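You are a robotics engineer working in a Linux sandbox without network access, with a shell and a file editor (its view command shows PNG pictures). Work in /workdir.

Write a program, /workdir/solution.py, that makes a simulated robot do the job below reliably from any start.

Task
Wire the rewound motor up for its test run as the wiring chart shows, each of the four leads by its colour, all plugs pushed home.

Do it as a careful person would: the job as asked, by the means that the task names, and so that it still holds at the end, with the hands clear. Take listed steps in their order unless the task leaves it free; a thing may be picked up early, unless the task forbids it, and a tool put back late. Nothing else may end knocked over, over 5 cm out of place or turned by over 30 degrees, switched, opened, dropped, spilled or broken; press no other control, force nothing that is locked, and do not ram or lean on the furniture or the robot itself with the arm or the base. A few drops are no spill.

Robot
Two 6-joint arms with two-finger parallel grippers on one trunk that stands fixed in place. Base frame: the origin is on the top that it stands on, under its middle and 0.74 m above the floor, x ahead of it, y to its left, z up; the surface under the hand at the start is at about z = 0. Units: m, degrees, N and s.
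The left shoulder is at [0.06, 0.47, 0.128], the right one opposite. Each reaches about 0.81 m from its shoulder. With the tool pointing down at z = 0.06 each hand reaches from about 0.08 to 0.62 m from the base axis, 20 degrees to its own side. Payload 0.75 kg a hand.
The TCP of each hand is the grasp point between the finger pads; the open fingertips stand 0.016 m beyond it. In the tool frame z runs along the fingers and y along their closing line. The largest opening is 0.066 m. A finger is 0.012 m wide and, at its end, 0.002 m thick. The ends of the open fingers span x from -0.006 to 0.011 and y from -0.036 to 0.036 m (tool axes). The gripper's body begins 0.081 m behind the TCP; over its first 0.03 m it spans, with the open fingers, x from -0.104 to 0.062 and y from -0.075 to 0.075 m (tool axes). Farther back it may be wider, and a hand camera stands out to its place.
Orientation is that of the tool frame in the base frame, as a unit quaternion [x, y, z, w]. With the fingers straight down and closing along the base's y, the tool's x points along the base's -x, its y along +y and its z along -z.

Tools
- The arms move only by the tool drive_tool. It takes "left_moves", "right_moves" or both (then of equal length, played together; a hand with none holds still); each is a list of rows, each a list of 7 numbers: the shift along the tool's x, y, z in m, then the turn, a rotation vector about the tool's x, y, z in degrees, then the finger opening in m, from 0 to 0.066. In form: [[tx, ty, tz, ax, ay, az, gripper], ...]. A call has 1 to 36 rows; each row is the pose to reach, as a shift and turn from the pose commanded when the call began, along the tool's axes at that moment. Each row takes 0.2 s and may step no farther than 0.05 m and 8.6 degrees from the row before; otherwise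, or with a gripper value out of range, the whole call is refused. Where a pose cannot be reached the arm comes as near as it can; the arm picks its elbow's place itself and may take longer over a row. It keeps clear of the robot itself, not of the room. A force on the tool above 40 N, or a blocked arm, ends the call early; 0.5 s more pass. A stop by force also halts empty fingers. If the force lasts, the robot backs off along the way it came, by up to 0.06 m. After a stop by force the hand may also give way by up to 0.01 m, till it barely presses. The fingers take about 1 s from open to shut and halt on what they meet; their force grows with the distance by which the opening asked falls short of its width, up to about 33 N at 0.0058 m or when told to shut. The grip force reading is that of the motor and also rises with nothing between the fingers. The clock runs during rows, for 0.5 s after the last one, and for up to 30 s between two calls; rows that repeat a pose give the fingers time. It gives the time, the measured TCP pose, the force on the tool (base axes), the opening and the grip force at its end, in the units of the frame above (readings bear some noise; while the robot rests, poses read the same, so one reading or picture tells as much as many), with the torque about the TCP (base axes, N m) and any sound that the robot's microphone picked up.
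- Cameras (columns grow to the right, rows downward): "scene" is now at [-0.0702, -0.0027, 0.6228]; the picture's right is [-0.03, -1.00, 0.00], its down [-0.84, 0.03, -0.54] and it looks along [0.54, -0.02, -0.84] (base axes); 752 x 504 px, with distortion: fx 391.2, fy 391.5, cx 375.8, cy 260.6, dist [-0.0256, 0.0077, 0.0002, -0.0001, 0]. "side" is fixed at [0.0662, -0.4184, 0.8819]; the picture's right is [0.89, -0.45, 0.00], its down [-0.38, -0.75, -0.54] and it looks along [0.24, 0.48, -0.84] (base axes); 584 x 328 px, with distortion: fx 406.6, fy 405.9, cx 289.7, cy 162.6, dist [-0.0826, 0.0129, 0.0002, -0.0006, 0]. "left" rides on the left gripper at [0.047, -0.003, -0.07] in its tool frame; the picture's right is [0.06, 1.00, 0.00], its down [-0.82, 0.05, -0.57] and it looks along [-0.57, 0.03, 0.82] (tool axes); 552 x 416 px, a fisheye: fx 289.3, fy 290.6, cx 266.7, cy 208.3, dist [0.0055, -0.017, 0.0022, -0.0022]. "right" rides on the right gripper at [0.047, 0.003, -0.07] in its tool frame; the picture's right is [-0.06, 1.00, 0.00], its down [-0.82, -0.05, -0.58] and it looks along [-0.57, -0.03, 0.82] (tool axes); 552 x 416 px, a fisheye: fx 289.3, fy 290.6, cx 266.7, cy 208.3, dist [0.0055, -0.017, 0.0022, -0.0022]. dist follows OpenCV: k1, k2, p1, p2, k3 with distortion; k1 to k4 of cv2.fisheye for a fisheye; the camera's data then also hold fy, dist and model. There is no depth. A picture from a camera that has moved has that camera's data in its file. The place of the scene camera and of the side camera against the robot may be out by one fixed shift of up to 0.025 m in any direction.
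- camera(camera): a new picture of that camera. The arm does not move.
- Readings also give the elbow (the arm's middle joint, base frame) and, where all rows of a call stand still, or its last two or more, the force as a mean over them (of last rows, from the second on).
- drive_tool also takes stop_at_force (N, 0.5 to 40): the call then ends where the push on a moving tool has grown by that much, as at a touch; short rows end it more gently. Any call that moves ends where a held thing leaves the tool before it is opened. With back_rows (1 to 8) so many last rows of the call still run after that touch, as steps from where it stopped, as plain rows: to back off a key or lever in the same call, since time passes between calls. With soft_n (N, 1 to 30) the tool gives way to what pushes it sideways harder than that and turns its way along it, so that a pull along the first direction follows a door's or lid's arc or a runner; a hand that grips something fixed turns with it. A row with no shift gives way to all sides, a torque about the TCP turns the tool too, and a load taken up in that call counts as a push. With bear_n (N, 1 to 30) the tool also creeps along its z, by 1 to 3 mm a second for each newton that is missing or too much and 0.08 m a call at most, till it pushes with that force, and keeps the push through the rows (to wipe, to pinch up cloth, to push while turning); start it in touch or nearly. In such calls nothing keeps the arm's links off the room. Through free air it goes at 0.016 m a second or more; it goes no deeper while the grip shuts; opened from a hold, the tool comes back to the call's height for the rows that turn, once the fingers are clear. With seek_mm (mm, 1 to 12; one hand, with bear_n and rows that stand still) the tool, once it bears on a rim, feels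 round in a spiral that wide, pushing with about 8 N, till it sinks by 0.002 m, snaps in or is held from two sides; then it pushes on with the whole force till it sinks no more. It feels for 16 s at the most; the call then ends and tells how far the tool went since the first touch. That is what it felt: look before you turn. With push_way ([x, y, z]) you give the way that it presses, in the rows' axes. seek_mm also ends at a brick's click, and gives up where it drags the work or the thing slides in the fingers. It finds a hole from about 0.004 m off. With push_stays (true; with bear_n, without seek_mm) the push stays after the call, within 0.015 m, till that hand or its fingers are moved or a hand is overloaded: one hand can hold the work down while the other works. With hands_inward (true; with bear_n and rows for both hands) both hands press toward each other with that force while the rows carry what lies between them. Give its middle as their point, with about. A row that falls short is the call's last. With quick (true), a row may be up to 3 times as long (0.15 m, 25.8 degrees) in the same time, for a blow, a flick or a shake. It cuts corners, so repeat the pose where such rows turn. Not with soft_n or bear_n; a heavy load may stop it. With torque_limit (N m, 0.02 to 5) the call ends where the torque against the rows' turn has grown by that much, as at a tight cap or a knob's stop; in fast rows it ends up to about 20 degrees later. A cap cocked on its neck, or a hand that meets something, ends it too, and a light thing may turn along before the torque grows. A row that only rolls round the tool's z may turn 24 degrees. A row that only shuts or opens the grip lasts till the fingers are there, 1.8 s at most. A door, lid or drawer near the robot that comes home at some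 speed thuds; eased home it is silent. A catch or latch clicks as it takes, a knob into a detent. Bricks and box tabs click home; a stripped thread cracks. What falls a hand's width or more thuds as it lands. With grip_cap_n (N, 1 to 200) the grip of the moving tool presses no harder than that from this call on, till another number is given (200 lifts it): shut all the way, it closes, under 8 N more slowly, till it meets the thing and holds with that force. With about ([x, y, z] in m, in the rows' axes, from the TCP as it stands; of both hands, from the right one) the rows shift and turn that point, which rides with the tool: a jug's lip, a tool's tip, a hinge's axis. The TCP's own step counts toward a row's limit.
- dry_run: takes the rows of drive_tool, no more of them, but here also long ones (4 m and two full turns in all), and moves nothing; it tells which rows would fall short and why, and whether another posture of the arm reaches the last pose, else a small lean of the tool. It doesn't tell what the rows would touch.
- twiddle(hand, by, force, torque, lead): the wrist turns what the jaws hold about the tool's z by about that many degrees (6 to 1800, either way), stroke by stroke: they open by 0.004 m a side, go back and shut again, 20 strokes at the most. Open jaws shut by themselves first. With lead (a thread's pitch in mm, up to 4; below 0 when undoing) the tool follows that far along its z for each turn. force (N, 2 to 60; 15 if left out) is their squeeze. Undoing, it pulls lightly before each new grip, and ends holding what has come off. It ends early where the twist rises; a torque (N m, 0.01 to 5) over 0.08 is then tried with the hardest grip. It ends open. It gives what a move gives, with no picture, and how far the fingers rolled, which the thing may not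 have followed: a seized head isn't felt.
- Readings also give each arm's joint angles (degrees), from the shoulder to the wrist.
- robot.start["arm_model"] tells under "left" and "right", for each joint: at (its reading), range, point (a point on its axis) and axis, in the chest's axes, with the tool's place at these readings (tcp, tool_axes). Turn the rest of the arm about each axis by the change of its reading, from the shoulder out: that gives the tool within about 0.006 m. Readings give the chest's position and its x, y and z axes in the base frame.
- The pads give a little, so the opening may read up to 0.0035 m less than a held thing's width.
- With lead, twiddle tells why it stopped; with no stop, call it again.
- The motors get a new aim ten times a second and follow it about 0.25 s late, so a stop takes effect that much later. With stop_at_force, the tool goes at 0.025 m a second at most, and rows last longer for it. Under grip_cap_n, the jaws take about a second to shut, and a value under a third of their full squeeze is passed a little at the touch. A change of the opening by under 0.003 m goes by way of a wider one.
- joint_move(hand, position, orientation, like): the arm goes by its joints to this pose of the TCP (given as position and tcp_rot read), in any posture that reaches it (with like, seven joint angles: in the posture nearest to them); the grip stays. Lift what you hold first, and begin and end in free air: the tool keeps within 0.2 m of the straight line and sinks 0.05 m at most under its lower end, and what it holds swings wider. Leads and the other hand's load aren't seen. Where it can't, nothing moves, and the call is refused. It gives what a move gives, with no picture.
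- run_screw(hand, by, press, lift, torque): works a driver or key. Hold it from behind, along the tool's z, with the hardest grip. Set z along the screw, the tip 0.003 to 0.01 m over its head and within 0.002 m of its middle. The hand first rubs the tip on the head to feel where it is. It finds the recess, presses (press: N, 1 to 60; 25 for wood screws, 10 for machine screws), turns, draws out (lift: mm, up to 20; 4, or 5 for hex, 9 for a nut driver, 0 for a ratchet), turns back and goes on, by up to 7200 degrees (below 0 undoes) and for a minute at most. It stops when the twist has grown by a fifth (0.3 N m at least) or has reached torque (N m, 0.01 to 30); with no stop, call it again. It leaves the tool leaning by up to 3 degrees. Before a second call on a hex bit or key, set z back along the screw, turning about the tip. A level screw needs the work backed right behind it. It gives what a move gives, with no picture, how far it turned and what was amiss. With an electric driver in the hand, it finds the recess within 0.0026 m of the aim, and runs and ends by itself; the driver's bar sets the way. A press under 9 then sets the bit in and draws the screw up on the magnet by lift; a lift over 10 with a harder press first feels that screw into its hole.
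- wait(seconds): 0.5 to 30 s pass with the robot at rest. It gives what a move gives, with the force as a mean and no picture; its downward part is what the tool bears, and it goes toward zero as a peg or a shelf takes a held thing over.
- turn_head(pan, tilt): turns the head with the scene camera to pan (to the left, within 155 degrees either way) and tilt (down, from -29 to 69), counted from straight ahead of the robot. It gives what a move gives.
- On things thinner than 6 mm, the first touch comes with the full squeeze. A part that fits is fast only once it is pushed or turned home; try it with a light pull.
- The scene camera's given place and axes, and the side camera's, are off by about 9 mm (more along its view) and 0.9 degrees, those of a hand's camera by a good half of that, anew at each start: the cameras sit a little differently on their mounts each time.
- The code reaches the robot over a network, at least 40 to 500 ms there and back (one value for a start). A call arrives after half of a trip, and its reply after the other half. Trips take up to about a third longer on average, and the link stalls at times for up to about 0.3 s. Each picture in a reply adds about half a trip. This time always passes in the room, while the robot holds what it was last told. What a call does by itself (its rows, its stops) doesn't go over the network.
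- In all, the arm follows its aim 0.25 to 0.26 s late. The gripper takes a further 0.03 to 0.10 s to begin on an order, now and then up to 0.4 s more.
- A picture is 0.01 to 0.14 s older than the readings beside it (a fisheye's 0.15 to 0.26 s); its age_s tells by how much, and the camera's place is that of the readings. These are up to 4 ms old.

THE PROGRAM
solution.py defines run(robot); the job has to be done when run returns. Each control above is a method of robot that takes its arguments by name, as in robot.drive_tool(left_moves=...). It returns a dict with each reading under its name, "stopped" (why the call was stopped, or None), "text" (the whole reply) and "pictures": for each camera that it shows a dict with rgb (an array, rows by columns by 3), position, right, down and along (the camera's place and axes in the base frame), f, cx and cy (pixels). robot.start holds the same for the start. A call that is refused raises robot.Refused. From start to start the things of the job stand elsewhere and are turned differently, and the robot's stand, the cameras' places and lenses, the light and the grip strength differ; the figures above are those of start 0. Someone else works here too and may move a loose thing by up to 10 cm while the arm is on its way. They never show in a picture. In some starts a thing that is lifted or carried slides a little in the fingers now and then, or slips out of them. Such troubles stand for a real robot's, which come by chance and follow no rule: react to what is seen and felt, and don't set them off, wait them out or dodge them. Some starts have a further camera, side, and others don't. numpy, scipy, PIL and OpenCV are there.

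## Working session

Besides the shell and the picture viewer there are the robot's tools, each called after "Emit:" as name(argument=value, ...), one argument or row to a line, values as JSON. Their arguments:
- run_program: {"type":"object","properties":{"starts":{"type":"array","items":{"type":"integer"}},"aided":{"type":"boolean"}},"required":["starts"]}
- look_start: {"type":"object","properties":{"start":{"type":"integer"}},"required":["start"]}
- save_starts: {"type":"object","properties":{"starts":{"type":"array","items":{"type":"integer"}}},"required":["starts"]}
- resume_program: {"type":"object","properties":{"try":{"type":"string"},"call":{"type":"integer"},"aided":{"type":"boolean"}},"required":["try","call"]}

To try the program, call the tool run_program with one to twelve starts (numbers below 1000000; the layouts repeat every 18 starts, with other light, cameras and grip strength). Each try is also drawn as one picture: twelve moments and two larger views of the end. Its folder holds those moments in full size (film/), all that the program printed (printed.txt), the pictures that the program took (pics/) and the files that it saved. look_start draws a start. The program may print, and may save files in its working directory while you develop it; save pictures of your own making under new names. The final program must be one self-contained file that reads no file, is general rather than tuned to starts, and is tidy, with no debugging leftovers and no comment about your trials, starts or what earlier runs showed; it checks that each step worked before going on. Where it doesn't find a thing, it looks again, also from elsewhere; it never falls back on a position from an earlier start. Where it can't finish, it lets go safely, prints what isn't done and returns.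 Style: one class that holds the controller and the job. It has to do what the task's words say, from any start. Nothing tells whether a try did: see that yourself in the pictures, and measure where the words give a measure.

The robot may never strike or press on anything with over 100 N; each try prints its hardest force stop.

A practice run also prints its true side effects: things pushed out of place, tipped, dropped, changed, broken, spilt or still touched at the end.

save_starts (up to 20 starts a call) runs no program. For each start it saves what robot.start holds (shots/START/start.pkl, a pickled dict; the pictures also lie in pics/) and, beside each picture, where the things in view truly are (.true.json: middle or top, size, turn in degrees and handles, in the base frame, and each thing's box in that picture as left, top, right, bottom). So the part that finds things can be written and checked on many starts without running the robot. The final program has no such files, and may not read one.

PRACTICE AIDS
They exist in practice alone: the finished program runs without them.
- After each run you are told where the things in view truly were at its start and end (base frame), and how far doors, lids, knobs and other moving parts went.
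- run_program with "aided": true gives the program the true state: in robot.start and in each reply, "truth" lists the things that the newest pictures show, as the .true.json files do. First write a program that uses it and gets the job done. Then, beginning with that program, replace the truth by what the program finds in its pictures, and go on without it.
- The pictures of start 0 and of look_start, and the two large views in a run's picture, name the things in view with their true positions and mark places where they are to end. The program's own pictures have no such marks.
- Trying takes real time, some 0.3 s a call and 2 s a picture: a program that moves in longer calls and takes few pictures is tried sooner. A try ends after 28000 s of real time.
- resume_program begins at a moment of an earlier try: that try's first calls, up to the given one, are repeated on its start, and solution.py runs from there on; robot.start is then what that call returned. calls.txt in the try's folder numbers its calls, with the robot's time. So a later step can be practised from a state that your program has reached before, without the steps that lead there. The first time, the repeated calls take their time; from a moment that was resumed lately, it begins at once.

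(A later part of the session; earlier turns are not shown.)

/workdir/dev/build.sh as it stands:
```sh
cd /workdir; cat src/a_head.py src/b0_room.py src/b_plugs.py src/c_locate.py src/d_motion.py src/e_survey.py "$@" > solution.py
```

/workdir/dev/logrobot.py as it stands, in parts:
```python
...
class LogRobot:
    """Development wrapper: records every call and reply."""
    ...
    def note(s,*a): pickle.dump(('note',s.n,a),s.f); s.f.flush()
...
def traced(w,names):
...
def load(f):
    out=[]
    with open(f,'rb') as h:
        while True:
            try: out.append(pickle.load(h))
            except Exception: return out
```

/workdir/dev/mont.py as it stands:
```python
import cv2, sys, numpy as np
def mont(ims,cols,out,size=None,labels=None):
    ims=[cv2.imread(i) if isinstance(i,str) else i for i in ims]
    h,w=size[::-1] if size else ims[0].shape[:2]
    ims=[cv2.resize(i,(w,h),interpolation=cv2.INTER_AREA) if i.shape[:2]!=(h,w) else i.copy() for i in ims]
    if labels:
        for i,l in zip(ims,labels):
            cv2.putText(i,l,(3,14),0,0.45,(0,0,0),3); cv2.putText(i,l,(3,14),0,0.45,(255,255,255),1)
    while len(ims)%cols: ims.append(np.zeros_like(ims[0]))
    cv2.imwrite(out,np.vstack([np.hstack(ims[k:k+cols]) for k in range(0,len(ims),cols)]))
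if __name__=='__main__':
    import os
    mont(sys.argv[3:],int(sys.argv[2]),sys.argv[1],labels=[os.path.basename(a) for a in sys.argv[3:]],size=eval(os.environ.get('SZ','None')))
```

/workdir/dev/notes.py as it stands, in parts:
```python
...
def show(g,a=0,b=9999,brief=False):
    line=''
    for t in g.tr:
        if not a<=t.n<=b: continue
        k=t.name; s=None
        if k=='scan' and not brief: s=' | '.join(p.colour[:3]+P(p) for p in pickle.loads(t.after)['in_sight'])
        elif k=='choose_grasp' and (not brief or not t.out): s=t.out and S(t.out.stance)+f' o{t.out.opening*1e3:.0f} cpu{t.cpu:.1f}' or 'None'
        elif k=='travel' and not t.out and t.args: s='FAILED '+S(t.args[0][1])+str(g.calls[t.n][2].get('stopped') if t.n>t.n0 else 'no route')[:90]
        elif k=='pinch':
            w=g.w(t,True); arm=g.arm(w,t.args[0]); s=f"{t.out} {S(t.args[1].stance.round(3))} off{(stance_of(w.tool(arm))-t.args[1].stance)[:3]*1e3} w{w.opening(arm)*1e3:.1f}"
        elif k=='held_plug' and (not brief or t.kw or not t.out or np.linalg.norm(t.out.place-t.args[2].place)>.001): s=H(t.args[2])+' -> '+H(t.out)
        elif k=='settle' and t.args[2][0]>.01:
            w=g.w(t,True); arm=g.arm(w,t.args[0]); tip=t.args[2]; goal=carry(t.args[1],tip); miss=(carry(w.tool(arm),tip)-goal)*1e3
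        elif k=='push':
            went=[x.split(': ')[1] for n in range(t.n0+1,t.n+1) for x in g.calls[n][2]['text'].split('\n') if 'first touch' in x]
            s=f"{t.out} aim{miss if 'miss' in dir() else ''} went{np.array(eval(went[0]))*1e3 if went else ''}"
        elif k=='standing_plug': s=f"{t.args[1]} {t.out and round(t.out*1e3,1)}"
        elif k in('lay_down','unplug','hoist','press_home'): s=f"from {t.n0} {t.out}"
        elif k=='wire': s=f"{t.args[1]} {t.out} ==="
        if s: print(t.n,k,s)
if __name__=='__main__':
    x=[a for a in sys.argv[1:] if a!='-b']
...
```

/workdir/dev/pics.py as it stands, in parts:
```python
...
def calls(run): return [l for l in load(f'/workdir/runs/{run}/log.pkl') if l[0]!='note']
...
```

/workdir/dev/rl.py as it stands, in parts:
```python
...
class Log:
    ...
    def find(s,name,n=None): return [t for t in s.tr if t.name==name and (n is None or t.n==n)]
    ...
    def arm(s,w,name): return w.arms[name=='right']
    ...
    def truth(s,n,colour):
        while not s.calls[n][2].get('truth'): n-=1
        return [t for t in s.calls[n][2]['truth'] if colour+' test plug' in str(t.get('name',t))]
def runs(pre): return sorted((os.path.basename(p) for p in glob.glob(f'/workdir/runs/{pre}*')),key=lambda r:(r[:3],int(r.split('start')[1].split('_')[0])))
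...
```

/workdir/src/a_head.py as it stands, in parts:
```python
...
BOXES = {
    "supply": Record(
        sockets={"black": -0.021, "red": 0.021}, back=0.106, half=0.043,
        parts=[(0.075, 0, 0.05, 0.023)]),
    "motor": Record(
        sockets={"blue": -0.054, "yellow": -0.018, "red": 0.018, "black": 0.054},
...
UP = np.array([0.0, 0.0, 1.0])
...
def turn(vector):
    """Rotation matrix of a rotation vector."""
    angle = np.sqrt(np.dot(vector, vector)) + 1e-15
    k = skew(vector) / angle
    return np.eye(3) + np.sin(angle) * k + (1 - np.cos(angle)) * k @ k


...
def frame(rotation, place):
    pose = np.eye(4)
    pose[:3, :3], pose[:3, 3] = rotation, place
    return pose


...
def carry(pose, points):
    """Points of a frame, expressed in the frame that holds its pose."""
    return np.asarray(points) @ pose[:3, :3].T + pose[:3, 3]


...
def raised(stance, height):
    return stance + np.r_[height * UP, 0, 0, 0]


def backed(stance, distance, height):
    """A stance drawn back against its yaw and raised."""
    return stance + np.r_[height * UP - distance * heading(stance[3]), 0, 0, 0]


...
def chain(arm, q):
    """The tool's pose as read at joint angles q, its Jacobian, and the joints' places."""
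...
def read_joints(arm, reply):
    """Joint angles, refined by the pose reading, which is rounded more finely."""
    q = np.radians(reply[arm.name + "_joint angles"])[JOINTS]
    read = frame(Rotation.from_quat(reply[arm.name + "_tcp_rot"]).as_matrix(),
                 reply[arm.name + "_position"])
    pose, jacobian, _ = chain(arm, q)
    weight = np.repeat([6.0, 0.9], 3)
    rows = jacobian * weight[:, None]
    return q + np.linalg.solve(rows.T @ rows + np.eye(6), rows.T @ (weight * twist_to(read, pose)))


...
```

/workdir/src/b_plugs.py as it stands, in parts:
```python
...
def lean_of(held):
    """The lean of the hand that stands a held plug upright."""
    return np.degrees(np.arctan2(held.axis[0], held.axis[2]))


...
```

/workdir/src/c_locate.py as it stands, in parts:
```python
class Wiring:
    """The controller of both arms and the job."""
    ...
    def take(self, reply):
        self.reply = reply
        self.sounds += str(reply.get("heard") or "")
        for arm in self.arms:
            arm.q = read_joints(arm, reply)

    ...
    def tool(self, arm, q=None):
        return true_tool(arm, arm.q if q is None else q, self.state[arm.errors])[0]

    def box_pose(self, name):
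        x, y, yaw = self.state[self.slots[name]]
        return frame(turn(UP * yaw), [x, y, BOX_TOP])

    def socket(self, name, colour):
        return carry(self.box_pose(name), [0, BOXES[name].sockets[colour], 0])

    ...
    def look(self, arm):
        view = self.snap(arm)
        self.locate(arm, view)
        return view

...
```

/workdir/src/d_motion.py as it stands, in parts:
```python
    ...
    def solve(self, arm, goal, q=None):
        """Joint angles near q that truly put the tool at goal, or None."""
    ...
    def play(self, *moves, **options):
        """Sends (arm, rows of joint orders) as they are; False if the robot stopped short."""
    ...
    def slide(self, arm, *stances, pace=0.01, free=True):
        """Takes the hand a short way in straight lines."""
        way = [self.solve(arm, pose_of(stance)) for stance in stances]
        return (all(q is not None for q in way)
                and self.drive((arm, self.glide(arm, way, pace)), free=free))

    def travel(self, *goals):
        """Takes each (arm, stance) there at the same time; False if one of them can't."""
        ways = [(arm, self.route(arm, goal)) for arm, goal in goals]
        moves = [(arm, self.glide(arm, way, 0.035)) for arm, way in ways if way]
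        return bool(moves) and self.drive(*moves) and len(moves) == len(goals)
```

Emit:
run_program(
  starts=[5,19,0,20,22,16],
  aided=true,
)

```text
start 5: the program ran to its end; ended at 854 s after 475 calls; force stops 0; side effects: none; picture: runs/010_start5/film.png
truly, at the start (base frame, m): red test lead middle [0.281, 0.315, 0.003]; red test plug middle [0.173, 0.325, 0.006], turned -84.0 degrees; red test plug middle [0.177, 0.283, 0.006], turned -84.0 degrees; black test lead middle [0.327, 0.423, 0.003]; black test plug middle [0.218, 0.424, 0.006], turned -80.0 degrees; black test plug middle [0.226, 0.383, 0.006], turned -80.0 degrees; yellow test lead middle [0.402, -0.435, 0.003]; yellow test plug middle [0.328, -0.356, 0.006], turned -126.0 degrees; yellow test plug middle [0.303, -0.389, 0.006], turned -126.0 degrees; blue test lead middle [0.334, -0.204, 0.003]; blue test plug middle [0.224, -0.198, 0.006], turned -74.0 degrees; blue test plug middle [0.236, -0.238, 0.006], turned -74.0 degrees; wiring chart middle [0.614, -0.029, 0.133], turned -90.0 degrees
truly, at the end (base frame, m): red test lead middle [0.298, 0.128, 0.148]; red test plug middle [0.285, 0.211, 0.052], turned -108.0 degrees; red test plug middle [0.272, 0.048, 0.058], turned -23.0 degrees; black test lead middle [0.302, 0.13, 0.147]; black test plug middle [0.272, 0.084, 0.058], turned -129.0 degrees; black test plug middle [0.285, 0.169, 0.052], turned -93.0 degrees; yellow test lead middle [0.307, -0.046, 0.136]; yellow test plug middle [0.283, -0.109, 0.056], turned -77.0 degrees; yellow test plug middle [0.272, 0.012, 0.052], turned 3.0 degrees; blue test lead middle [0.325, -0.116, 0.082]; blue test plug middle [0.333, -0.202, 0.016], turned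 59.0 degrees; blue test plug middle [0.283, -0.151, 0.052], turned -33.0 degrees; slot insulator middle [0.231, 0.556, 0.028], turned 0.0 degrees; slot insulator middle [0.231, 0.59, 0.028], turned 0.0 degrees; knurled lock nut middle [0.315, 0.58, 0.007], turned -90.0 degrees; slot insulator middle [0.231, 0.624, 0.028], turned 0.0 degrees
home 4 missing [('motor', 'red'), ('motor', 'black'), ('capacitor', 'yellow'), ('motor', 'blue')] snapsnapsnapsnap

start 19: the program ran to its end; ended at 580 s after 339 calls; force stops 0; side effects: none; picture: runs/010_start19/film.png
truly, at the start (base frame, m): red test lead middle [0.409, 0.214, 0.003]; red test plug middle [0.317, 0.272, 0.006], turned -111.0 degrees; red test plug middle [0.302, 0.233, 0.006], turned -111.0 degrees; black test lead middle [0.285, 0.269, 0.003]; black test plug middle [0.22, 0.246, 0.006], turned -105.0 degrees; black test plug middle [0.209, 0.206, 0.006], turned -105.0 degrees; yellow test lead middle [0.36, -0.39, 0.003]; yellow test plug middle [0.26, -0.35, 0.006], turned -101.0 degrees; yellow test plug middle [0.252, -0.391, 0.006], turned -101.0 degrees; blue test lead middle [0.257, -0.297, 0.003]; blue test plug middle [0.161, -0.246, 0.006], turned -107.0 degrees; blue test plug middle [0.149, -0.287, 0.006], turned -107.0 degrees; wiring chart middle [0.613, 0.004, 0.133], turned -90.0 degrees
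truly, at the end (base frame, m): red test lead middle [0.299, 0.078, 0.132]; red test plug middle [0.272, -0.002, 0.052], turned -157.0 degrees; red test plug middle [0.285, 0.161, 0.052], turned -84.0 degrees; black test lead middle [0.261, 0.185, 0.066]; black test plug middle [0.285, 0.119, 0.052], turned -94.0 degrees; black test plug middle [0.271, 0.281, 0.006], turned 48.0 degrees; yellow test lead middle [0.313, -0.093, 0.134]; yellow test plug middle [0.283, -0.159, 0.058], turned -72.0 degrees; yellow test plug middle [0.272, -0.038, 0.052], turned -21.0 degrees; blue test lead middle [0.305, -0.137, 0.135]; blue test plug middle [0.283, -0.201, 0.052], turned -74.0 degrees; blue test plug middle [0.272, -0.074, 0.052], turned -16.0 degrees; slot insulator middle [0.231, 0.506, 0.028], turned 0.0 degrees; slot insulator middle [0.231, 0.54, 0.028], turned 0.0 degrees; knurled lock nut middle [0.315, 0.53, 0.007], turned -90.0 degrees; slot insulator middle [0.231, 0.574, 0.028], turned 0.0 degrees
home 6 missing [('motor', 'black'), ('capacitor', 'yellow')] snapsnapsnapsnapsnapsnap

start 0: the program ran to its end; ended at 664 s after 346 calls; force stops 0; side effects: none; picture: runs/010_start0/film.png
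truly, at the start (base frame, m): red test lead middle [0.355, 0.259, 0.003]; red test plug middle [0.259, 0.293, 0.006], turned -110.0 degrees; red test plug middle [0.244, 0.254, 0.006], turned -110.0 degrees; black test lead middle [0.369, 0.363, 0.003]; black test plug middle [0.269, 0.403, 0.006], turned -101.0 degrees; black test plug middle [0.261, 0.362, 0.006], turned -101.0 degrees; yellow test lead middle [0.385, -0.3, 0.003]; yellow test plug middle [0.277, -0.304, 0.006], turned -77.0 degrees; yellow test plug middle [0.287, -0.345, 0.006], turned -77.0 degrees; blue test lead middle [0.241, -0.175, 0.004]; blue test plug middle [0.169, -0.114, 0.006], turned -66.0 degrees; blue test plug middle [0.186, -0.152, 0.006], turned -66.0 degrees; wiring chart middle [0.613, 0.024, 0.133], turned -92.0 degrees
truly, at the end (base frame, m): red test lead middle [0.25, 0.14, 0.071]; red test plug middle [0.285, 0.211, 0.052], turned -90.0 degrees; red test plug middle [0.272, 0.048, 0.056], turned -77.0 degrees; black test lead middle [0.322, 0.387, 0.006]; black test plug middle [0.242, 0.306, 0.007], turned -38.0 degrees; black test plug middle [0.258, 0.341, 0.009], turned -92.0 degrees; yellow test lead middle [0.325, -0.045, 0.117]; yellow test plug middle [0.283, -0.109, 0.057], turned -79.0 degrees; yellow test plug middle [0.272, 0.012, 0.052], turned -5.0 degrees; blue test lead middle [0.26, -0.107, 0.057]; blue test plug middle [0.283, -0.151, 0.052], turned -79.0 degrees; blue test plug middle [0.272, -0.024, 0.052], turned -65.0 degrees; slot insulator middle [0.231, 0.556, 0.028], turned 0.0 degrees; slot insulator middle [0.231, 0.59, 0.028], turned 0.0 degrees; knurled lock nut middle [0.315, 0.58, 0.007], turned -90.0 degrees; slot insulator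 middle [0.231, 0.624, 0.028], turned 0.0 degrees
home 4 missing [('motor', 'red'), ('supply', 'black'), ('motor', 'black'), ('capacitor', 'yellow')] snapsnapsnapsnap

start 20: the program ran to its end; ended at 902 s after 435 calls; force stops 0; side effects: none; picture: runs/010_start20/film.png
truly, at the start (base frame, m): red test lead middle [0.229, 0.306, 0.006]; red test plug middle [0.13, 0.261, 0.006], turned -56.0 degrees; red test plug middle [0.154, 0.227, 0.006], turned -56.0 degrees; black test lead middle [0.336, 0.262, 0.003]; black test plug middle [0.239, 0.296, 0.006], turned -111.0 degrees; black test plug middle [0.225, 0.257, 0.006], turned -111.0 degrees; yellow test lead middle [0.371, -0.295, 0.003]; yellow test plug middle [0.263, -0.297, 0.006], turned -78.0 degrees; yellow test plug middle [0.271, -0.338, 0.006], turned -78.0 degrees; blue test lead middle [0.202, -0.086, 0.008]; blue test plug middle [0.122, -0.14, 0.006], turned -55.0 degrees; blue test plug middle [0.146, -0.174, 0.006], turned -55.0 degrees; wiring chart middle [0.609, -0.007, 0.133], turned -89.0 degrees
truly, at the end (base frame, m): red test lead middle [0.27, 0.154, 0.072]; red test plug middle [0.272, 0.048, 0.052], turned -157.0 degrees; red test plug middle [0.285, 0.211, 0.052], turned -101.0 degrees; black test lead middle [0.306, 0.159, 0.138]; black test plug middle [0.285, 0.169, 0.052], turned -62.0 degrees; black test plug middle [0.272, 0.084, 0.052], turned -67.0 degrees; yellow test lead middle [0.265, -0.012, 0.086]; yellow test plug middle [0.272, 0.011, 0.052], turned 67.0 degrees; yellow test plug middle [0.283, -0.109, 0.052], turned 62.0 degrees; blue test lead middle [0.245, -0.071, 0.117]; blue test plug middle [0.283, -0.151,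 0.052], turned 14.0 degrees; blue test plug middle [0.272, -0.024, 0.052], turned -17.0 degrees; slot insulator middle [0.231, 0.59, 0.028], turned 0.0 degrees; knurled lock nut middle [0.315, 0.58, 0.007], turned -90.0 degrees; slot insulator middle [0.231, 0.624, 0.028], turned 0.0 degrees; slot insulator middle [0.231, 0.658, 0.028], turned 0.0 degrees
home 8 missing [] snapsnapsnapsnapsnapsnapsnapsnap

start 22: the program ran to its end; ended at 574 s after 340 calls; force stops 0; side effects: none; picture: runs/010_start22/film.png
truly, at the start (base frame, m): red test lead middle [0.28, 0.311, 0.004]; red test plug middle [0.172, 0.323, 0.006], turned -88.0 degrees; red test plug middle [0.175, 0.282, 0.006], turned -85.0 degrees; black test lead middle [0.347, 0.36, 0.003]; black test plug middle [0.259, 0.432, 0.006], turned -122.0 degrees; black test plug middle [0.255, 0.397, 0.006], turned -127.0 degrees; yellow test lead middle [0.303, -0.319, 0.003]; yellow test plug middle [0.195, -0.33, 0.006], turned -73.0 degrees; yellow test plug middle [0.207, -0.37, 0.006], turned -73.0 degrees; blue test lead middle [0.171, -0.158, 0.003]; blue test plug middle [0.098, -0.096, 0.006], turned -70.0 degrees; blue test plug middle [0.112, -0.135, 0.006], turned -70.0 degrees; wiring chart middle [0.571, -0.007, 0.133], turned -90.0 degrees
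truly, at the end (base frame, m): red test lead middle [0.245, 0.114, 0.068]; red test plug middle [0.235, 0.211, 0.052], turned -106.0 degrees; red test plug middle [0.222, 0.048, 0.052], turned 177.0 degrees; black test lead middle [0.267, 0.121, 0.134]; black test plug middle [0.222, 0.084, 0.052], turned -130.0 degrees; black test plug middle [0.235, 0.169, 0.052], turned -101.0 degrees; yellow test lead middle [0.255, -0.047, 0.136]; yellow test plug middle [0.233, -0.109, 0.052], turned -80.0 degrees; yellow test plug middle [0.222, 0.012, 0.052], turned 13.0 degrees; blue test lead middle [0.244, -0.082, 0.136]; blue test plug middle [0.233, -0.151, 0.052], turned -82.0 degrees; blue test plug middle [0.222, -0.024, 0.052], turned -63.0 degrees; slot insulator middle [0.181, 0.556, 0.028], turned 0.0 degrees; knurled lock nut middle [0.265, 0.58, 0.007], turned -90.0 degrees; slot insulator middle [0.181, 0.59, 0.028], turned 0.0 degrees; black shaft collar middle [0.265, 0.65, 0.01], turned -90.0 degrees
home 8 missing [] snapsnapsnapsnapsnapsnapsnapsnap

start 16: the program ran to its end; ended at 692 s after 365 calls; force stops 0; side effects: none; picture: runs/010_start16/film.png
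truly, at the start (base frame, m): red test lead middle [0.239, 0.313, 0.003]; red test plug middle [0.139, 0.269, 0.006], turned -55.0 degrees; red test plug middle [0.163, 0.235, 0.006], turned -55.0 degrees; black test lead middle [0.311, 0.425, 0.003]; black test plug middle [0.202, 0.425, 0.006], turned -79.0 degrees; black test plug middle [0.21, 0.384, 0.006], turned -79.0 degrees; yellow test lead middle [0.385, -0.289, 0.003]; yellow test plug middle [0.276, -0.293, 0.006], turned -77.0 degrees; yellow test plug middle [0.286, -0.334, 0.006], turned -77.0 degrees; blue test lead middle [0.187, -0.241, 0.003]; blue test plug middle [0.112, -0.164, 0.006], turned -125.0 degrees; blue test plug middle [0.088, -0.198, 0.006], turned -125.0 degrees; wiring chart middle [0.561, -0.003, 0.133], turned -91.0 degrees
truly, at the end (base frame, m): red test lead middle [0.261, 0.127, 0.108]; red test plug middle [0.235, 0.211, 0.052], turned -84.0 degrees; red test plug middle [0.222, 0.048, 0.052], turned -54.0 degrees; black test lead middle [0.208, 0.116, 0.057]; black test plug middle [0.235, 0.169, 0.052], turned -10.0 degrees; black test plug middle [0.222, 0.084, 0.052], turned -38.0 degrees; yellow test lead middle [0.292, -0.029, 0.073]; yellow test plug middle [0.225, -0.068, 0.006], turned 127.0 degrees; yellow test plug middle [0.222, 0.012, 0.052], turned -20.0 degrees; blue test lead middle [0.235, -0.09, 0.139]; blue test plug middle [0.222, -0.025, 0.052], turned 147.0 degrees; blue test plug middle [0.233, -0.151, 0.052], turned 70.0 degrees; slot insulator middle [0.181, 0.556, 0.028], turned 0.0 degrees; knurled lock nut middle [0.265, 0.58, 0.007], turned -90.0 degrees; slot insulator middle [0.181, 0.59, 0.028], turned 0.0 degrees; slot insulator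 middle [0.181, 0.624, 0.028], turned 0.0 degrees
home 7 missing [('capacitor', 'yellow')] snapsnapsnapsnapsnapsnapsnap
```

```bash
cd /workdir/dev; python3 notes.py 010_start5 -b | cut -c1-130;  python3 notes.py 010_start0 -b | cut -c1-130
```

```text
# 010_start5
29 pinch True [185.  280.    6.    5.5 -35.    0. ] off[ 1.6 -0.4  0.3] w10.5
31 held_plug [ 4.2  0.  13.3] l55.0 a0 -> [ 4.3 -0.  12.1] l52.8 a11
42 push False aim[ 0.5 -0.1  0.1] went[  7.7   2.5 -21.5]
43 standing_plug ('supply', 'red') None
49 lay_down from 44 None
60 pinch True [268.  334.    5.  -32.8 -30.    0. ] off[-0.   0.3  0.4] w10.5
62 held_plug [ 2.8 -0.  12.3] l59.3 a0 -> [ 0.4  0.2 10.1] l48.1 a11
71 push False aim[-0.3 -0.5  0.3] went[  0.6   1.7 -16.8]
72 standing_plug ('supply', 'red') None
78 lay_down from 73 None
91 pinch True [167.  258.    5.  -73.9 -35.    0. ] off[-0.3 -0.2  0.2] w10.5
93 held_plug [ 3.   0.  12.4] l54.4 a0 -> [ 3.1  0.1 12.4] l49.2 a11
105 push False aim[ 0.2  1.4 -0.1] went[  4.1   1.5 -10.7]
106 standing_plug ('supply', 'red') None
112 lay_down from 107 None
124 pinch True [239.  336.    5.  -51.6 -30.    0. ] off[ 0.8  1.  -0.4] w10.9
126 held_plug [ 3.1 -0.  11.6] l59.4 a0 -> [ 5.4  0.2 12.1] l56.3 a11
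133 push True aim[-0.3  0.4  0.9] went[ 2.  -0.3 -8.8]
135 wire ('supply', 'red') True ===
148 pinch True [182.  245.    4.  -59.9 -25.    0. ] off[0.5 0.  0.9] w10.9
150 held_plug [ 3.  -0.  12.9] l65.2 a0 -> [ 2.9  0.3 13.2] l59.3 a11
157 push False aim[-0.1  0.2  0.5] went[  4.2   0.5 -20.9]
158 standing_plug ('motor', 'red') 5.7
160 wire ('motor', 'red') True ===
176 pinch True [234.  381.    5.    9.6 -35.    0. ] off[-0.8  0.4  0.4] w10.5
178 held_plug [ 2.3 -0.  12.1] l53.2 a0 -> [ 2.6  0.  10.7] l52.7 a11
186 push True aim[-0.2  0.5 -1. ] went[-0.5  0.2 -9.8]
188 wire ('supply', 'black') True ===
200 pinch True [259.  337.    6.  -45.4 -30.    0. ] off[ 0.4 -0.7  0.3] w10.5
202 held_plug [ 3.6  0.  12.7] l59.2 a0 -> [ 4.3  0.1 11.5] l47.7 a10
213 push False aim[ 0.  -0.5 -0. ] went[-6.4 -5.  -6.2]
214 standing_plug ('motor', 'black') None
220 lay_down from 215 None
232 pinch True [275. 329.   6. -49. -25.   0.] off[ 0.9 -0.6 -1. ] w10.7
234 held_plug [ 4.4 -0.  11.5] l62.9 a0 -> [5.  0.1 9.8] l42.9 a11
243 push False aim[-0.   0.4 -1.3] went[ 1.4 -0.9 -5.6]
244 standing_plug ('motor', 'black') 5.2
246 wire ('motor', 'black') True ===
259 pinch True [ 325.  -362.     3.   -37.5  -35.     0. ] off[0.8 1.5 1.4] w10.5
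261 held_plug [ 2.1 -0.  13.1] l55.8 a0 -> [ 4.   0.  12.6] l55.1 a11
269 push False aim[ 0.3 -0.   0.3] went[  0.4  -1.4 -11.2]
270 standing_plug ('capacitor', 'yellow') 3.1
272 wire ('capacitor', 'yellow') True ===
285 pinch True [ 286.  -305.     5.    62.2  -15.     0. ] off[-0.   0.7 -0.3] w10.9
287 held_plug [ 3.7 -0.  11.6] l74.6 a0 -> [ 1.2 -0.2 12.2] l73.6 a11
290 held_plug [ 1.2 -0.2 12.2] l73.6 a11 -> None
292 held_plug [ 1.2 -0.2 12.2] l73.6 a11 -> None
296 push True aim[ 0.2 -0.   0.1] went[ 0.6  0.7 -9.7]
298 wire ('motor', 'yellow') True ===
312 pinch True [ 220.  -199.     4.    14.7  -15.     0. ] off[-1.8  1.6  1.3] w10.9
314 held_plug [ 1.5 -0.  12.6] l74.1 a0 -> [ 1.   0.1 11.4] l65.2 a10
317 held_plug [ 1.   0.1 11.4] l65.2 a10 -> None
319 held_plug [ 1.   0.1 11.4] l65.2 a10 -> None
323 push False aim[0.  0.5 1.2] went[  4.3   2.6 -18.2]
324 standing_plug ('capacitor', 'blue') None
330 lay_down from 325 None
342 pinch True [ 267.  -249.     5.   -23.3  -35.     0. ] off[-0.  -0.8  4.1] w10.9
344 held_plug [ 0.9  0.  15.7] l53.4 a0 -> [ 3.7  0.1 12.6] l53.0 a10
356 push False aim[0.2 1.4 1. ] went[  1.1  10.5 -21.5]
357 standing_plug ('capacitor', 'blue') None
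363 lay_down from 358 None
375 pinch True [ 260.  -280.     4.    -5.9  -35.     0. ] off[0.2 0.5 1.7] w10.9
377 held_plug [ 2.2 -0.  13.6] l58.6 a0 -> [ 3.4 -0.  11.7] l64.3 a11
390 push False aim[-0.5  0.1  0.2] went[ 0.9  1.1 -7.8]
391 standing_plug ('capacitor', 'blue') None
397 lay_down from 392 None
410 pinch True [ 268.  -290.     5.    -0.4  -35.     0. ] off[-0.5 -0.1  1.2] w10.5
412 held_plug [ 2.   0.  12.8] l53.5 a0 -> [ 2.3  0.1 11.9] l54.1 a11
424 push True aim[0.  0.9 0.1] went[ -1.3  -1.1 -14.9]
426 wire ('capacitor', 'blue') True ===
429 choose_grasp None
436 choose_grasp None
440 choose_grasp None
447 choose_grasp None
451 choose_grasp None
458 choose_grasp None
462 choose_grasp None
464 choose_grasp None
466 choose_grasp None
468 choose_grasp None
470 choose_grasp None
472 choose_grasp None
474 choose_grasp None
474 wire ('motor', 'blue') False ===
# 010_start0
29 pinch True [264.  292.    6.  -20.6 -25.  -10. ] off[-0.2  0.8  0.6] w10.6
31 held_plug [ 2.4 -0.  12.4] l63.1 a0 -> [ 2.1  0.1 13.3] l63.7 a11
41 push False aim[-0.1  0.5 -0.9] went[  6.1   0.8 -20.3]
42 standing_plug ('supply', 'red') None
48 lay_down from 43 None
61 pinch True [166. 301.   6. -75. -35.   0.] off[ 0.4 -0.2  0.2] w10.3
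63 held_plug [ 3.2 -0.  12.6] l55.8 a0 -> [ 3.2  0.2 12.5] l49.9 a11
66 held_plug [ 3.2  0.2 12.5] l49.9 a11 -> None
70 push True aim[ 0.1  0.6 -0.1] went[ -2.2  -0.6 -14.2]
72 wire ('supply', 'red') True ===
84 pinch True [185.  248.    5.    1.5 -25.    0. ] off[ 0.7 -0.4  0.6] w10.3
86 held_plug [ 3.5  0.  12.7] l62.5 a0 -> [ 3.1  0.3 11.9] l49.5 a9
99 push False aim[ 0.3 -0.4 -0.2] went[ 5.4  1.  -1.6]
100 standing_plug ('motor', 'red') None
106 lay_down from 101 None
109 choose_grasp None
111 choose_grasp None
113 choose_grasp None
119 choose_grasp None
131 pinch True [202.  191.    6.   -2.7 -25.   10. ] off[ 2.  -2.1  1.3] w10.6
133 held_plug [ 4.3  0.  14.3] l63.6 a0 -> [ 2.7  0.1 12. ] l61.9 a11
140 push False aim[0.4 0.2 1.1] went[ 0.1 -0.3 -8.8]
141 standing_plug ('motor', 'red') 3.7
143 wire ('motor', 'red') True ===
156 pinch True [266.  361.    6.  -11.6 -35.    0. ] off[-0.1  0.  -0.2] w10.3
158 held_plug [ 3.1  0.  11.9] l53.4 a0 -> [ 3.1  0.  12. ] l53.9 a11
163 held_plug [ 3.2  0.1 12.1] l54.0 a10 -> None
167 push False aim[ 0.6 -0.1  0.4] went[-0.6  0.5 -3.7]
168 standing_plug ('supply', 'black') None
174 lay_down from 169 None
176 choose_grasp None
180 choose_grasp None
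187 choose_grasp None
189 choose_grasp None
193 choose_grasp None
197 choose_grasp None
201 choose_grasp None
201 wire ('supply', 'black') False ===
205 choose_grasp None
217 pinch True [260.  340.    6.   -0.3 -35.    0. ] off[ 0.2 -3.1  4.7] w10.6
219 held_plug [ 0.6  0.  16.1] l54.4 a0 -> [ 1.5  0.2 18.7] l44.3 a9
223 lay_down from 219 None
229 choose_grasp None
233 choose_grasp None
237 choose_grasp None
241 choose_grasp None
241 wire ('motor', 'black') False ===
255 pinch True [ 279.  -304.     5.    13.3  -35.     0. ] off[ 0.4 -0.1 -0.5] w10.3
257 held_plug [ 3.7  0.  12. ] l53.7 a0 -> [ 3.9 -0.  11.4] l53.2 a11
265 push False aim[-0.   0.2 -0.3] went[ 0.5 -0.1 -6.2]
266 standing_plug ('capacitor', 'yellow') 3.6
268 wire ('capacitor', 'yellow') True ===
280 pinch True [ 289.  -306.     4.    61.1  -20.     0. ] off[-0.3 -0.5  0.4] w10.3
282 held_plug [ 2.4  0.  12. ] l69.3 a0 -> [ 2.1 -0.2 12.7] l69.2 a10
290 push True aim[ 0.1  0.6 -0.2] went[  1.5  -0.2 -13.8]
292 wire ('motor', 'yellow') True ===
304 pinch True [ 171.  -112.     5.    23.3  -30.     0. ] off[-0.5  0.1 -0.5] w10.3
306 held_plug [ 3.  -0.  11.4] l58.6 a0 -> [ 3.  -0.1 11.8] l58.7 a9
317 push True aim[-0.1  0.1 -0.6] went[  0.1  -1.  -13.6]
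319 wire ('capacitor', 'blue') True ===
332 pinch True [ 198.  -166.     6.     9.1    0.     0. ] off[ 0.1 -0.4 -0.8] w10.6
334 held_plug [ 3.1  0.  10.7] l85.9 a0 -> [ 3.3 -0.1 10. ] l76.1 a9
342 push True aim[ 0.3  0.4 -0.4] went[ 0.2  0.2 -6.5]
344 wire ('motor', 'blue') True ===
```

```bash
cd /workdir/dev && cat > t25.py <<'EOF'
from rl import *
def true_socket(run,socket):
    l=int(run.split('start')[1].split('_')[0])%18; x=.222 if l in(4,8,13,16) else .272; y={1:-.02,10:-.02,11:-.07}.get(l,.03)
    dx,dy={'motor':(0,0),'supply':(.013,.16),'capacitor':(.011,-.16)}[socket[0]]
    return np.array([x+dx,y+dy+BOXES[socket[0]].sockets[socket[1]],.04])
if __name__=='__main__':
 for run in runs(sys.argv[1]):
  g=Log(run); print(run,'grip',max(c[2].get('left_gripper_force',0) for c in g.calls))
  for t in g.find('push'):
    pi=[p for p in g.find('plug_in') if p.n0<=t.n0 and p.n>=t.n]
    if not pi: continue
    sock=pi[0].args[2]
    h=[x for x in g.find('held_plug') if x.n<=t.n0][-1]; held=h.out or h.args[2]
    w=g.w(h); arm=g.arm(w,h.args[0]); T=w.tool(arm); c=carry(T,held.place+.002*held.axis); ax=T[:3,:3]@held.axis
    tr=min(g.truth(h.n,held.colour),key=lambda x:np.linalg.norm(x['centre']-c)); ts=true_socket(run,sock)
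    err=(tr['centre']-ts-(c-w.socket(*sock)))*1e3; m=len(g.find('look',h.n)[0].out.marks)
    r=g.calls[t.n0+1][2]; went=np.array(eval([x.split(': ')[1] for x in r['text'].split('\n') if 'first touch' in x][0]))*1e3
    tot=(np.array(r[arm.name+'_position'])-g.calls[t.n0][2].get(arm.name+'_position',g.calls[t.n0-1][2].get(arm.name+'_position')))*1e3
    s=f"{t.n} {sock[0][:3]} {sock[1][:3]} {'OK' if t.out else '--'} l{lean_of(held):.0f} m{m} err{err.round()} tilt {np.degrees(np.arccos(-ax[2])):.0f}/{tr['tilt']} touch{tot[2]-went[2]:.0f} tot{tot.round()} {r['t']-g.calls[t.n0][2].get('t',0):.0f}s"
    if not t.out:
        tr=min(g.truth(t.n+1,held.colour),key=lambda x:np.linalg.norm(x['centre']-ts)); s+=f" after {((tr['centre']-ts)*1e3).round()} {tr['tilt']}"
    print(s)
EOF
python3 t25.py 010
```

```text
010_start0 grip 34.0
41 sup red -- l64 m10 err[-0.  0.  0.] tilt 0/6 touch-2 tot[  8.  -5. -22.] 20s after [ 6. -4. 10.] 70
70 sup red OK l50 m13 err[ 0. -0.  1.] tilt 0/8 touch-3 tot[ -1.  -1. -17.] 5s
99 mot red -- l49 m23 err[-3.  0.  2.] tilt 0/0 touch-4 tot[ 7. -3. -6.] 19s after [ 4. -3. 25.] 9
140 mot red -- l62 m22 err[ 3. -0. -0.] tilt 0/2 touch-5 tot[  0.  -1. -13.] 4s after [ 2. -1. 16.] 5
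167 sup bla -- l54 m15 err[ 1. -0.  1.] tilt 0/2 touch-4 tot[ 1. -4. -8.] 18s after [ 2. -4. 25.] 17
265 cap yel -- l53 m10 err[ 1. -0.  1.] tilt 0/2 touch-9 tot[  1.  -1. -15.] 10s after [ 2.  0. 16.] 6
290 mot yel OK l69 m16 err[-2. -1.  0.] tilt 0/2 touch-3 tot[  2.  -0. -17.] 4s
317 cap blu OK l59 m8 err[1. 0. 0.] tilt 1/2 touch-4 tot[  1.  -1. -18.] 7s
342 mot blu OK l76 m12 err[-1.  0.  0.] tilt 0/1 touch-10 tot[  0.  -0. -16.] 7s
010_start5 grip 20.6
42 sup red -- l53 m10 err[ 1. -0.  1.] tilt 0/3 touch-3 tot[ 10.  -1. -24.] 15s after [14. -1. 18.] 35
71 sup red -- l48 m13 err[ 1. -0. -0.] tilt 0/6 touch-3 tot[  6.  -5. -20.] 13s after [10. -6. 12.] 65
105 sup red -- l49 m13 err[ 1. -0.  1.] tilt 0/7 touch-4 tot[  7.  -3. -14.] 6s after [ 7. -1. 17.] 19
133 sup red OK l56 m10 err[-1. -1.  0.] tilt 0/3 touch-11 tot[  2.  -1. -20.] 5s
157 mot red -- l59 m22 err[-1. -0.  0.] tilt 0/7 touch-3 tot[  5.  -1. -24.] 17s after [ 2.  0. 18.] 5
186 sup bla OK l53 m16 err[ 2. -1. -0.] tilt 1/3 touch-9 tot[  1.  -0. -19.] 9s
213 mot bla -- l48 m24 err[-0. -0.  1.] tilt 0/4 touch-3 tot[ -5.  -8. -10.] 18s after [-6. -9. 26.] 6
243 mot bla -- l43 m24 err[ 0. -1.  1.] tilt 0/6 touch-6 tot[  4.  -1. -12.] 4s after [ 3. -1. 17.] 8
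269 cap yel -- l55 m14 err[1. 0. 0.] tilt 1/0 touch-5 tot[  2.  -0. -16.] 5s after [ 2.  0. 16.] 6
296 mot yel OK l74 m19 err[ 1.  0. -1.] tilt 0/2 touch-10 tot[  0.   1. -20.] 5s
323 cap blu -- l65 m10 err[ 1. -1. -2.] tilt 1/11 touch-5 tot[  4.   5. -23.] 11s after [ 9.  5. 12.] 65
356 cap blu -- l53 m8 err[ 1. -1. -2.] tilt 1/5 touch-5 tot[  1.  13. -26.] 18s after [ 8. 16. 11.] 67
390 cap blu -- l64 m10 err[-1.  0. -1.] tilt 1/5 touch-3 tot[  3.   3. -11.] 18s after [ 3.  2. 25.] 13
424 cap blu OK l54 m10 err[ 0. -0. -0.] tilt 0/2 touch-4 tot[ -1.  -1. -19.] 5s
010_start16 grip 34.2
44 sup red OK l60 m10 err[-1.  0.  0.] tilt 0/1 touch-4 tot[  1.  -3. -17.] 3s
74 mot red OK l80 m20 err[-2.  1. -1.] tilt 0/2 touch-2 tot[  1.  -2. -15.] 4s
104 sup bla -- l54 m13 err[ 1. -1. -1.] tilt 0/2 touch-3 tot[  4.  -1. -13.] 8s after [ 5. -1. 18.] 12
133 sup bla -- l54 m13 err[ 1. -0.  0.] tilt 1/2 touch-3 tot[ 1. -3. -6.] 18s after [ 2. -3. 24.] 21
165 sup bla OK l60 m11 err[-0.  0. -1.] tilt 0/2 touch-5 tot[  0.  -1. -18.] 5s
194 mot bla OK l54 m19 err[1. 0. 1.] tilt 1/1 touch-7 tot[  0.  -1. -16.] 4s
222 cap yel -- l58 m13 err[ 1.  1. -0.] tilt 0/2 touch-2 tot[-0. -1. -5.] 18s after [ 1.  0. 26.] 11
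247 mot yel OK l53 m13 err[-0. -0.  0.] tilt 0/1 touch-12 tot[  1.   1. -18.] 5s
276 cap blu -- l53 m10 err[ 1. -0. -0.] tilt 0/2 touch-3 tot[ 1.  6. -7.] 18s after [ 2.  7. 24.] 25
308 cap blu -- l63 m10 err[-1.  0.  1.] tilt 0/2 touch-3 tot[ 0.  2. -5.] 18s after [-1.  2. 26.] 8
336 cap blu OK l47 m13 err[-1. -0.  1.] tilt 0/2 touch-6 tot[  1.  -1. -19.] 8s
361 mot blu OK l70 m12 err[-1.  0.  1.] tilt 0/2 touch-2 tot[  1.  -2. -18.] 15s
010_start19 grip 33.7
45 sup red -- l54 m10 err[ 1. -1.  0.] tilt 0/1 touch-4 tot[ 1. -5. -8.] 18s after [ 1. -5. 24.] 25
72 sup red OK l60 m10 err[-0. -1.  0.] tilt 0/2 touch-11 tot[  1.  -0. -17.] 4s
96 mot red OK l51 m23 err[ 0. -1.  0.] tilt 0/2 touch-10 tot[  1.   1. -16.] 4s
120 sup bla OK l59 m13 err[-1. -0.  1.] tilt 0/1 touch-10 tot[  2.   1. -16.] 4s
165 mot bla -- l65 m17 err[-1. -0. -0.] tilt 1/2 touch-2 tot[ 2. -3. -4.] 18s after [ 0. -4. 25.] 18
245 cap yel -- l52 m20 err[1. 0. 1.] tilt 0/3 touch-3 tot[  3.   0. -13.] 14s after [ 3.  0. 17.] 8
289 mot yel OK l59 m19 err[0. 0. 0.] tilt 1/2 touch-4 tot[ -1.   0. -18.] 10s
312 cap blu OK l53 m10 err[ 2. -0.  0.] tilt 1/3 touch-8 tot[ -2.   1. -19.] 12s
335 mot blu OK l52 m21 err[ 1.  0. -0.] tilt 0/3 touch-9 tot[ -1.   1. -18.] 14s
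010_start20 grip 34.1
38 sup red OK l54 m10 err[ 1. -0.  1.] tilt 0/1 touch-12 tot[  0.   1. -19.] 8s
61 mot red OK l46 m25 err[-0. -0.  1.] tilt 1/4 touch-6 tot[  1.   1. -19.] 7s
99 sup bla -- l71 m0 err[-2. -0. -0.] tilt 1/5 touch-2 tot[  5.   1. -13.] 8s after [ 2.  0. 16.] 6
129 sup bla -- l55 m11 err[-0. -0.  0.] tilt 0/2 touch-5 tot[ 3. -4. -9.] 19s after [ 2. -4. 25.] 10
161 sup bla -- l53 m11 err[ 0. -0.  0.] tilt 1/3 touch-4 tot[  3.   0. -15.] 19s after [ 4.  0. 18.] 9
192 sup bla OK l52 m11 err[-1.  0.  0.] tilt 0/2 touch-11 tot[  1.   1. -17.] 4s
216 mot bla OK l54 m23 err[-1. -0.  0.] tilt 0/10 touch-5 tot[  2.  -0. -19.] 10s
242 cap yel -- l61 m13 err[1. 0. 0.] tilt 0/6 touch-3 tot[  4.  -0. -12.] 10s after [ 3.  0. 18.] 9
271 cap yel -- l58 m15 err[-0. -0.  1.] tilt 1/14 touch-5 tot[ -7.   4. -26.] 20s after [-5.  5. 10.] 70
301 cap yel -- l73 m10 err[-1.  0.  0.] tilt 0/2 touch-3 tot[ 1.  2. -6.] 18s after [-0.  2. 26.] 6
329 cap yel OK l54 m16 err[0. 0. 1.] tilt 0/2 touch-4 tot[  1.   0. -18.] 8s
354 mot yel OK l68 m13 err[-2. -0.  1.] tilt 0/2 touch-4 tot[  2.   0. -18.] 6s
378 cap blu -- l59 m8 err[ 0. -1.  0.] tilt 0/2 touch-5 tot[  3.   1. -13.] 4s after [ 2.  1. 17.] 7
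406 cap blu OK l68 m7 err[-2. -1.  1.] tilt 0/2 touch-13 tot[  3.   0. -19.] 4s
431 mot blu OK l58 m14 err[-0. -0.  0.] tilt 0/3 touch-4 tot[  1.  -0. -17.] 8s
010_start22 grip 23.7
45 sup red -- l54 m10 err[1. 0. 0.] tilt 0/1 touch-4 tot[ -3.  -5. -10.] 18s after [-3. -5. 22.] 33
73 sup red OK l54 m10 err[ 1. -0. -0.] tilt 0/2 touch-10 tot[  0.   0. -17.] 4s
99 mot red -- l67 m20 err[-2.  1. -0.] tilt 1/2 touch-4 tot[  7.  -1. -13.] 8s after [ 3. -1. 17.] 8
132 mot red -- l54 m22 err[ 1. -1. -0.] tilt 0/2 touch-3 tot[-0. -4. -7.] 18s after [ 0. -5. 25.] 16
160 mot red OK l55 m21 err[ 1. -0.  0.] tilt 1/2 touch-11 tot[ -1.  -0. -18.] 4s
187 sup bla OK l49 m14 err[ 1. -0.  0.] tilt 0/7 touch-5 tot[  1.   1. -17.] 4s
213 mot bla OK l45 m23 err[-1. -0.  1.] tilt 0/0 touch-11 tot[  1.   1. -18.] 4s
237 cap yel OK l54 m18 err[1. 0. 0.] tilt 0/2 touch-8 tot[  0.   1. -17.] 7s
261 mot yel OK l70 m16 err[-2. -1. -0.] tilt 0/0 touch-11 tot[  1.   2. -17.] 5s
290 cap blu OK l59 m7 err[-0.  0.  1.] tilt 0/2 touch-12 tot[  1.   0. -18.] 4s
336 mot blu OK l55 m15 err[-0.  0. -0.] tilt 1/5 touch-9 tot[  2.   1. -15.] 5s
```

```bash
cd /workdir/dev && cat > t26.py <<'EOF'
from rl import *
np.set_printoptions(precision=2)
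def states(g):
    """(n, arm, order q, q, wrench, prev q, kw) for every drive call, rebuilt from the rows sent"""
    w=Wiring(Record(start=g.calls[0][2])); out=[]
    for n,(name,k,r) in enumerate(g.calls[1:],1):
        if name!='drive_tool': continue
        prev=[a.q for a in w.arms]; w.take(r)
        for a,p in zip(w.arms,prev):
            rows=k.get(a.name+'_moves')
            if not rows: continue
            if r['stopped']: a.ordered=chain(a,a.q)[0]; continue
            if 'bear_n' in k: a.ordered=None; continue
            if a.ordered is None: continue
            a.ordered=a.ordered@frame(turn(np.radians(rows[-1][3:6])),rows[-1][:3]); o=w.solve(a,a.ordered)
            if o is not None: out.append(Record(n=n,arm=a,order=o,q=a.q,prev=p,W=np.r_[r[a.name+'_force'],r[a.name+'_torque']],rows=len(rows),grip=rows[-1][6]))
    return out
if __name__=='__main__':
  for run in runs('010'):
    g=Log(run); D=states(g)
    for name in('left','right'):
        d=[x for x in D if x.arm.name==name]; tau=np.array([chain(x.arm,x.q)[1].T@x.W for x in d]); e=np.array([x.order-x.q for x in d])
        K=[];R=[];B=[]
        for j in range(6):
            A=np.c_[-e[:,j],np.ones(len(e))]; f=np.linalg.lstsq(A,tau[:,j],rcond=None)[0]; K.append(f[0]); B.append(np.degrees(f[1]/f[0])); R.append(np.std(tau[:,j]-A@f))
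        a=g.arm(g.w(g.tr[-1]),name)
        print(run[4:],name[0],'K',np.array(K).round(1),'res',np.array(R),'zero',np.array(B),'slack',np.degrees(a.slack))
EOF
python3 t26.py
```

```text
start0 l K [ -0.3  52.  109.1   5.3  37.5   1.7] res [0.39 0.96 0.82 0.29 0.86 0.03] zero [ 8.39 -0.11  0.02  0.68  0.15  0.27] slack [0.23 1.09 0.59 0.19 0.43 0.3 ]
start0 r K [ 20.8  35.5 125.3   3.4  19.8  -0.6] res [0.45 0.57 0.77 0.25 0.72 0.03] zero [ 0.05  0.04  0.    0.37  0.48 -0.4 ] slack [0.1  1.04 0.41 0.11 0.21 0.12]
start5 l K [ 12.3  36.5 116.3   0.6  16.2   1. ] res [0.4  0.72 0.75 0.28 0.63 0.03] zero [-0.14 -0.01  0.01  1.2   0.62  0.31] slack [0.12 0.99 0.65 0.06 0.3  0.06]
start5 r K [ 35.   50.  132.7   7.3  30.9   0.9] res [0.51 1.19 0.88 0.27 0.82 0.03] zero [ 0.06 -0.34 -0.08 -0.15  0.36  0.53] slack [0.07 1.05 0.5  0.29 0.24 0.06]
start16 l K [  1.2  33.2 108.1  -2.4   3.8   0.1] res [0.39 0.59 0.72 0.3  0.67 0.03] zero [-1.26 -0.01 -0.12 -0.95  1.3   3.77] slack [0.09 0.98 0.53 0.36 0.28 0.1 ]
start16 r K [  0.9  38.3 108.8  -2.4   9.3   0.1] res [0.42 0.57 0.8  0.29 0.68 0.03] zero [-0.97 -0.05  0.21 -1.11  0.47  3.5 ] slack [0.2  0.88 0.39 0.25 0.34 0.34]
start19 l K [-5.4 37.5 93.   2.7 12.   0.9] res [0.38 0.56 0.81 0.25 0.65 0.03] zero [0.45 0.03 0.06 0.11 0.95 0.58] slack [0.06 0.82 0.58 0.36 0.21 0.06]
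start19 r K [ -5.   30.1 118.2   7.3   4.6   0.5] res [0.4  0.45 0.64 0.24 0.65 0.03] zero [ 0.69 -0.05  0.07  0.13  2.63  1.13] slack [0.23 0.99 0.51 0.2  0.29 0.06]
start20 l K [  7.1  32.5 131.6   3.4  -1.    1.4] res [0.49 0.57 0.57 0.3  0.69 0.04] zero [ -0.2   -0.01   0.02  -0.04 -11.2    0.69] slack [0.08 0.99 0.61 0.06 0.38 0.06]
start20 r K [ 18.5  40.8 139.7   2.4  -0.5   0.9] res [0.51 0.76 0.73 0.32 0.7  0.03] zero [ -0.25  -0.13  -0.09   1.23 -11.82   0.63] slack [0.17 0.98 0.58 0.29 0.2  0.33]
start22 l K [ 18.3  31.8 101.    1.4  12.8   0.4] res [0.33 0.45 0.59 0.23 0.51 0.03] zero [-0.04 -0.14 -0.04  1.03  0.52  0.78] slack [0.09 0.87 0.5  0.08 0.32 0.06]
start22 r K [ 12.4  36.  111.8  -4.7   1.    0.3] res [0.44 0.56 0.74 0.25 0.61 0.03] zero [-0.04  0.11 -0.06 -0.68  3.61  0.78] slack [0.15 0.88 0.39 0.17 0.13 0.08]
```

```bash
cd /workdir/dev && cat > t27.py <<'EOF'
from t26 import *
for run in ('007_start5',):
    g=Log(run); D=states(g)
    for x in D:
        if np.linalg.norm(x.W[:3])>7.5: print(x.n,x.W,'tau',chain(x.arm,x.q)[1].T@x.W,'e',np.degrees(x.order-x.q))
print(g.calls[x.n][2]['text'])
EOF
python3 t27.py
```

```text
Traceback (most recent call last):
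  File "/workdir/dev/t27.py", line 3, in <module>
    g=Log(run); D=states(g)
                  ~~~~~~^^^
  File "/workdir/dev/t26.py", line 5, in states
    w=Wiring(Record(start=g.calls[0][2])); out=[]
  File "/workdir/solution.py", line 678, in __init__
    self.arms = [make_arm(robot.start, name, i) for i, name in enumerate(("left", "right"))]
                 ~~~~~~~~^^^^^^^^^^^^^^^^^^^^^^
  File "/workdir/solution.py", line 176, in make_arm
    mount=inverse(home) @ make_view(start["pictures"][name]).pose,
                                    ~~~~~~~~~~~~~~~~~^^^^^^
KeyError: 'right'
```

```bash
cd /workdir && sed -n 70,76p runs/010_start22/calls.txt | cut -c1-150; cat > dev/resume.py <<'EOF'
import sys,pickle; sys.path.insert(0,'/workdir/dev')
from logrobot import *
NAMES='look scan held_plug standing_plug choose_grasp travel settle pinch pick lay_down plug_in push wire unplug hoist press_home inspect enter'.split()
def resume(robot,Wiring,run,n,name=None):
    L=load(f'/workdir/runs/{run}/log.pkl'); tr=[l[2][1] for l in L if l[0]=='note' and l[2][0]=='trace']
    t=[t for t in tr if t.n0==n and (name is None or t.name==name)][-1]
    w=Wiring(Record(start=L[0][2])); 
    d=pickle.loads(t.before)
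    for a,b in zip(w.arms,d.pop('arms')): vars(a).update(vars(b))
    vars(w).update(d); w.lids=[l[2][1] for l in L if l[0]=='note' and l[2][0]=='lids'][-1]
    class R:
        start=L[0][2]; Refused=robot.Refused
        def __getattr__(s,k): return getattr(robot,k)
    w.robot=LogRobot(R()); w.take(robot.start) if 'left_position' in robot.start else 0; traced(w,NAMES)
    args=[w.arms[a=='right'] if isinstance(a,str) and a in('left','right') else a for a in t.args]
    return w,args,tr
EOF
cat > dev/exp4.py <<'EOF'


def run(robot):
    import sys; sys.path.insert(0,'/workdir/dev')
    from resume import resume
    w,args,tr=resume(robot,Wiring,'010_start22',19)
    arm=w.arms[0]; arm.grip=0.0
    for box,lean,yaw in(('supply',55,-8),('motor',70,0)):
        p=carry(w.box_pose(box),[-0.02,0,0]); st=np.r_[p+0.012*UP,yaw,lean,0]
        w.travel((arm,backed(st,0.03,0.05))); w.look(arm); w.slide(arm,st); w.slide(arm,raised(st,-0.008),free=False); w.look(arm)
        o=arm.order
        for d in([0,0,-4],[0,0,-8],[0,0,-12],[-6,0,-12],[6,0,-12],[0,6,-12],[0,-6,-12],[0,0,-12],[0,0,-6]):
            J=chain(arm,o)[1]; q=o+np.linalg.solve(J,np.r_[d,0,0,0]*1e-3)
            ok=w.play((arm,[q]*10)); w.robot.note('k',d,arm.order,arm.q,w.reply)
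            if not ok: print('stop',w.reply['stopped']); break
            if d[:2]==[0,0] and d[2]==-12: w.look(arm)
        w.slide(arm,raised(st,0.03))
EOF
sh dev/build.sh src/f_job.py dev/exp4.py; cd dev; python3 -c "
from rl import *
g=Log('010_start22'); print([(t.name,t.n0,t.n) for t in g.tr if t.n0<22])"
```

```text
70 110.9 s camera
71 112.0 s drive_tool
72 112.8 s drive_tool
73 117.1 s drive_tool
74 118.2 s drive_tool
75 119.9 s drive_tool
76 125.3 s drive_tool
[('travel', 0, 1), ('travel', 3, 4), ('travel', 6, 7), ('travel', 9, 10), ('travel', 12, 12), ('travel', 12, 12), ('travel', 12, 12), ('travel', 12, 13), ('travel', 13, 14), ('travel', 15, 16), ('travel', 17, 17), ('travel', 17, 17), ('travel', 17, 17), ('travel', 17, 18), ('travel', 18, 19), ('look', 19, 20), ('scan', 19, 20), ('choose_grasp', 20, 20), ('travel', 20, 21), ('look', 21, 22), ('scan', 21, 22), ('pick', 20, 32), ('wire', 18, 75)]
```

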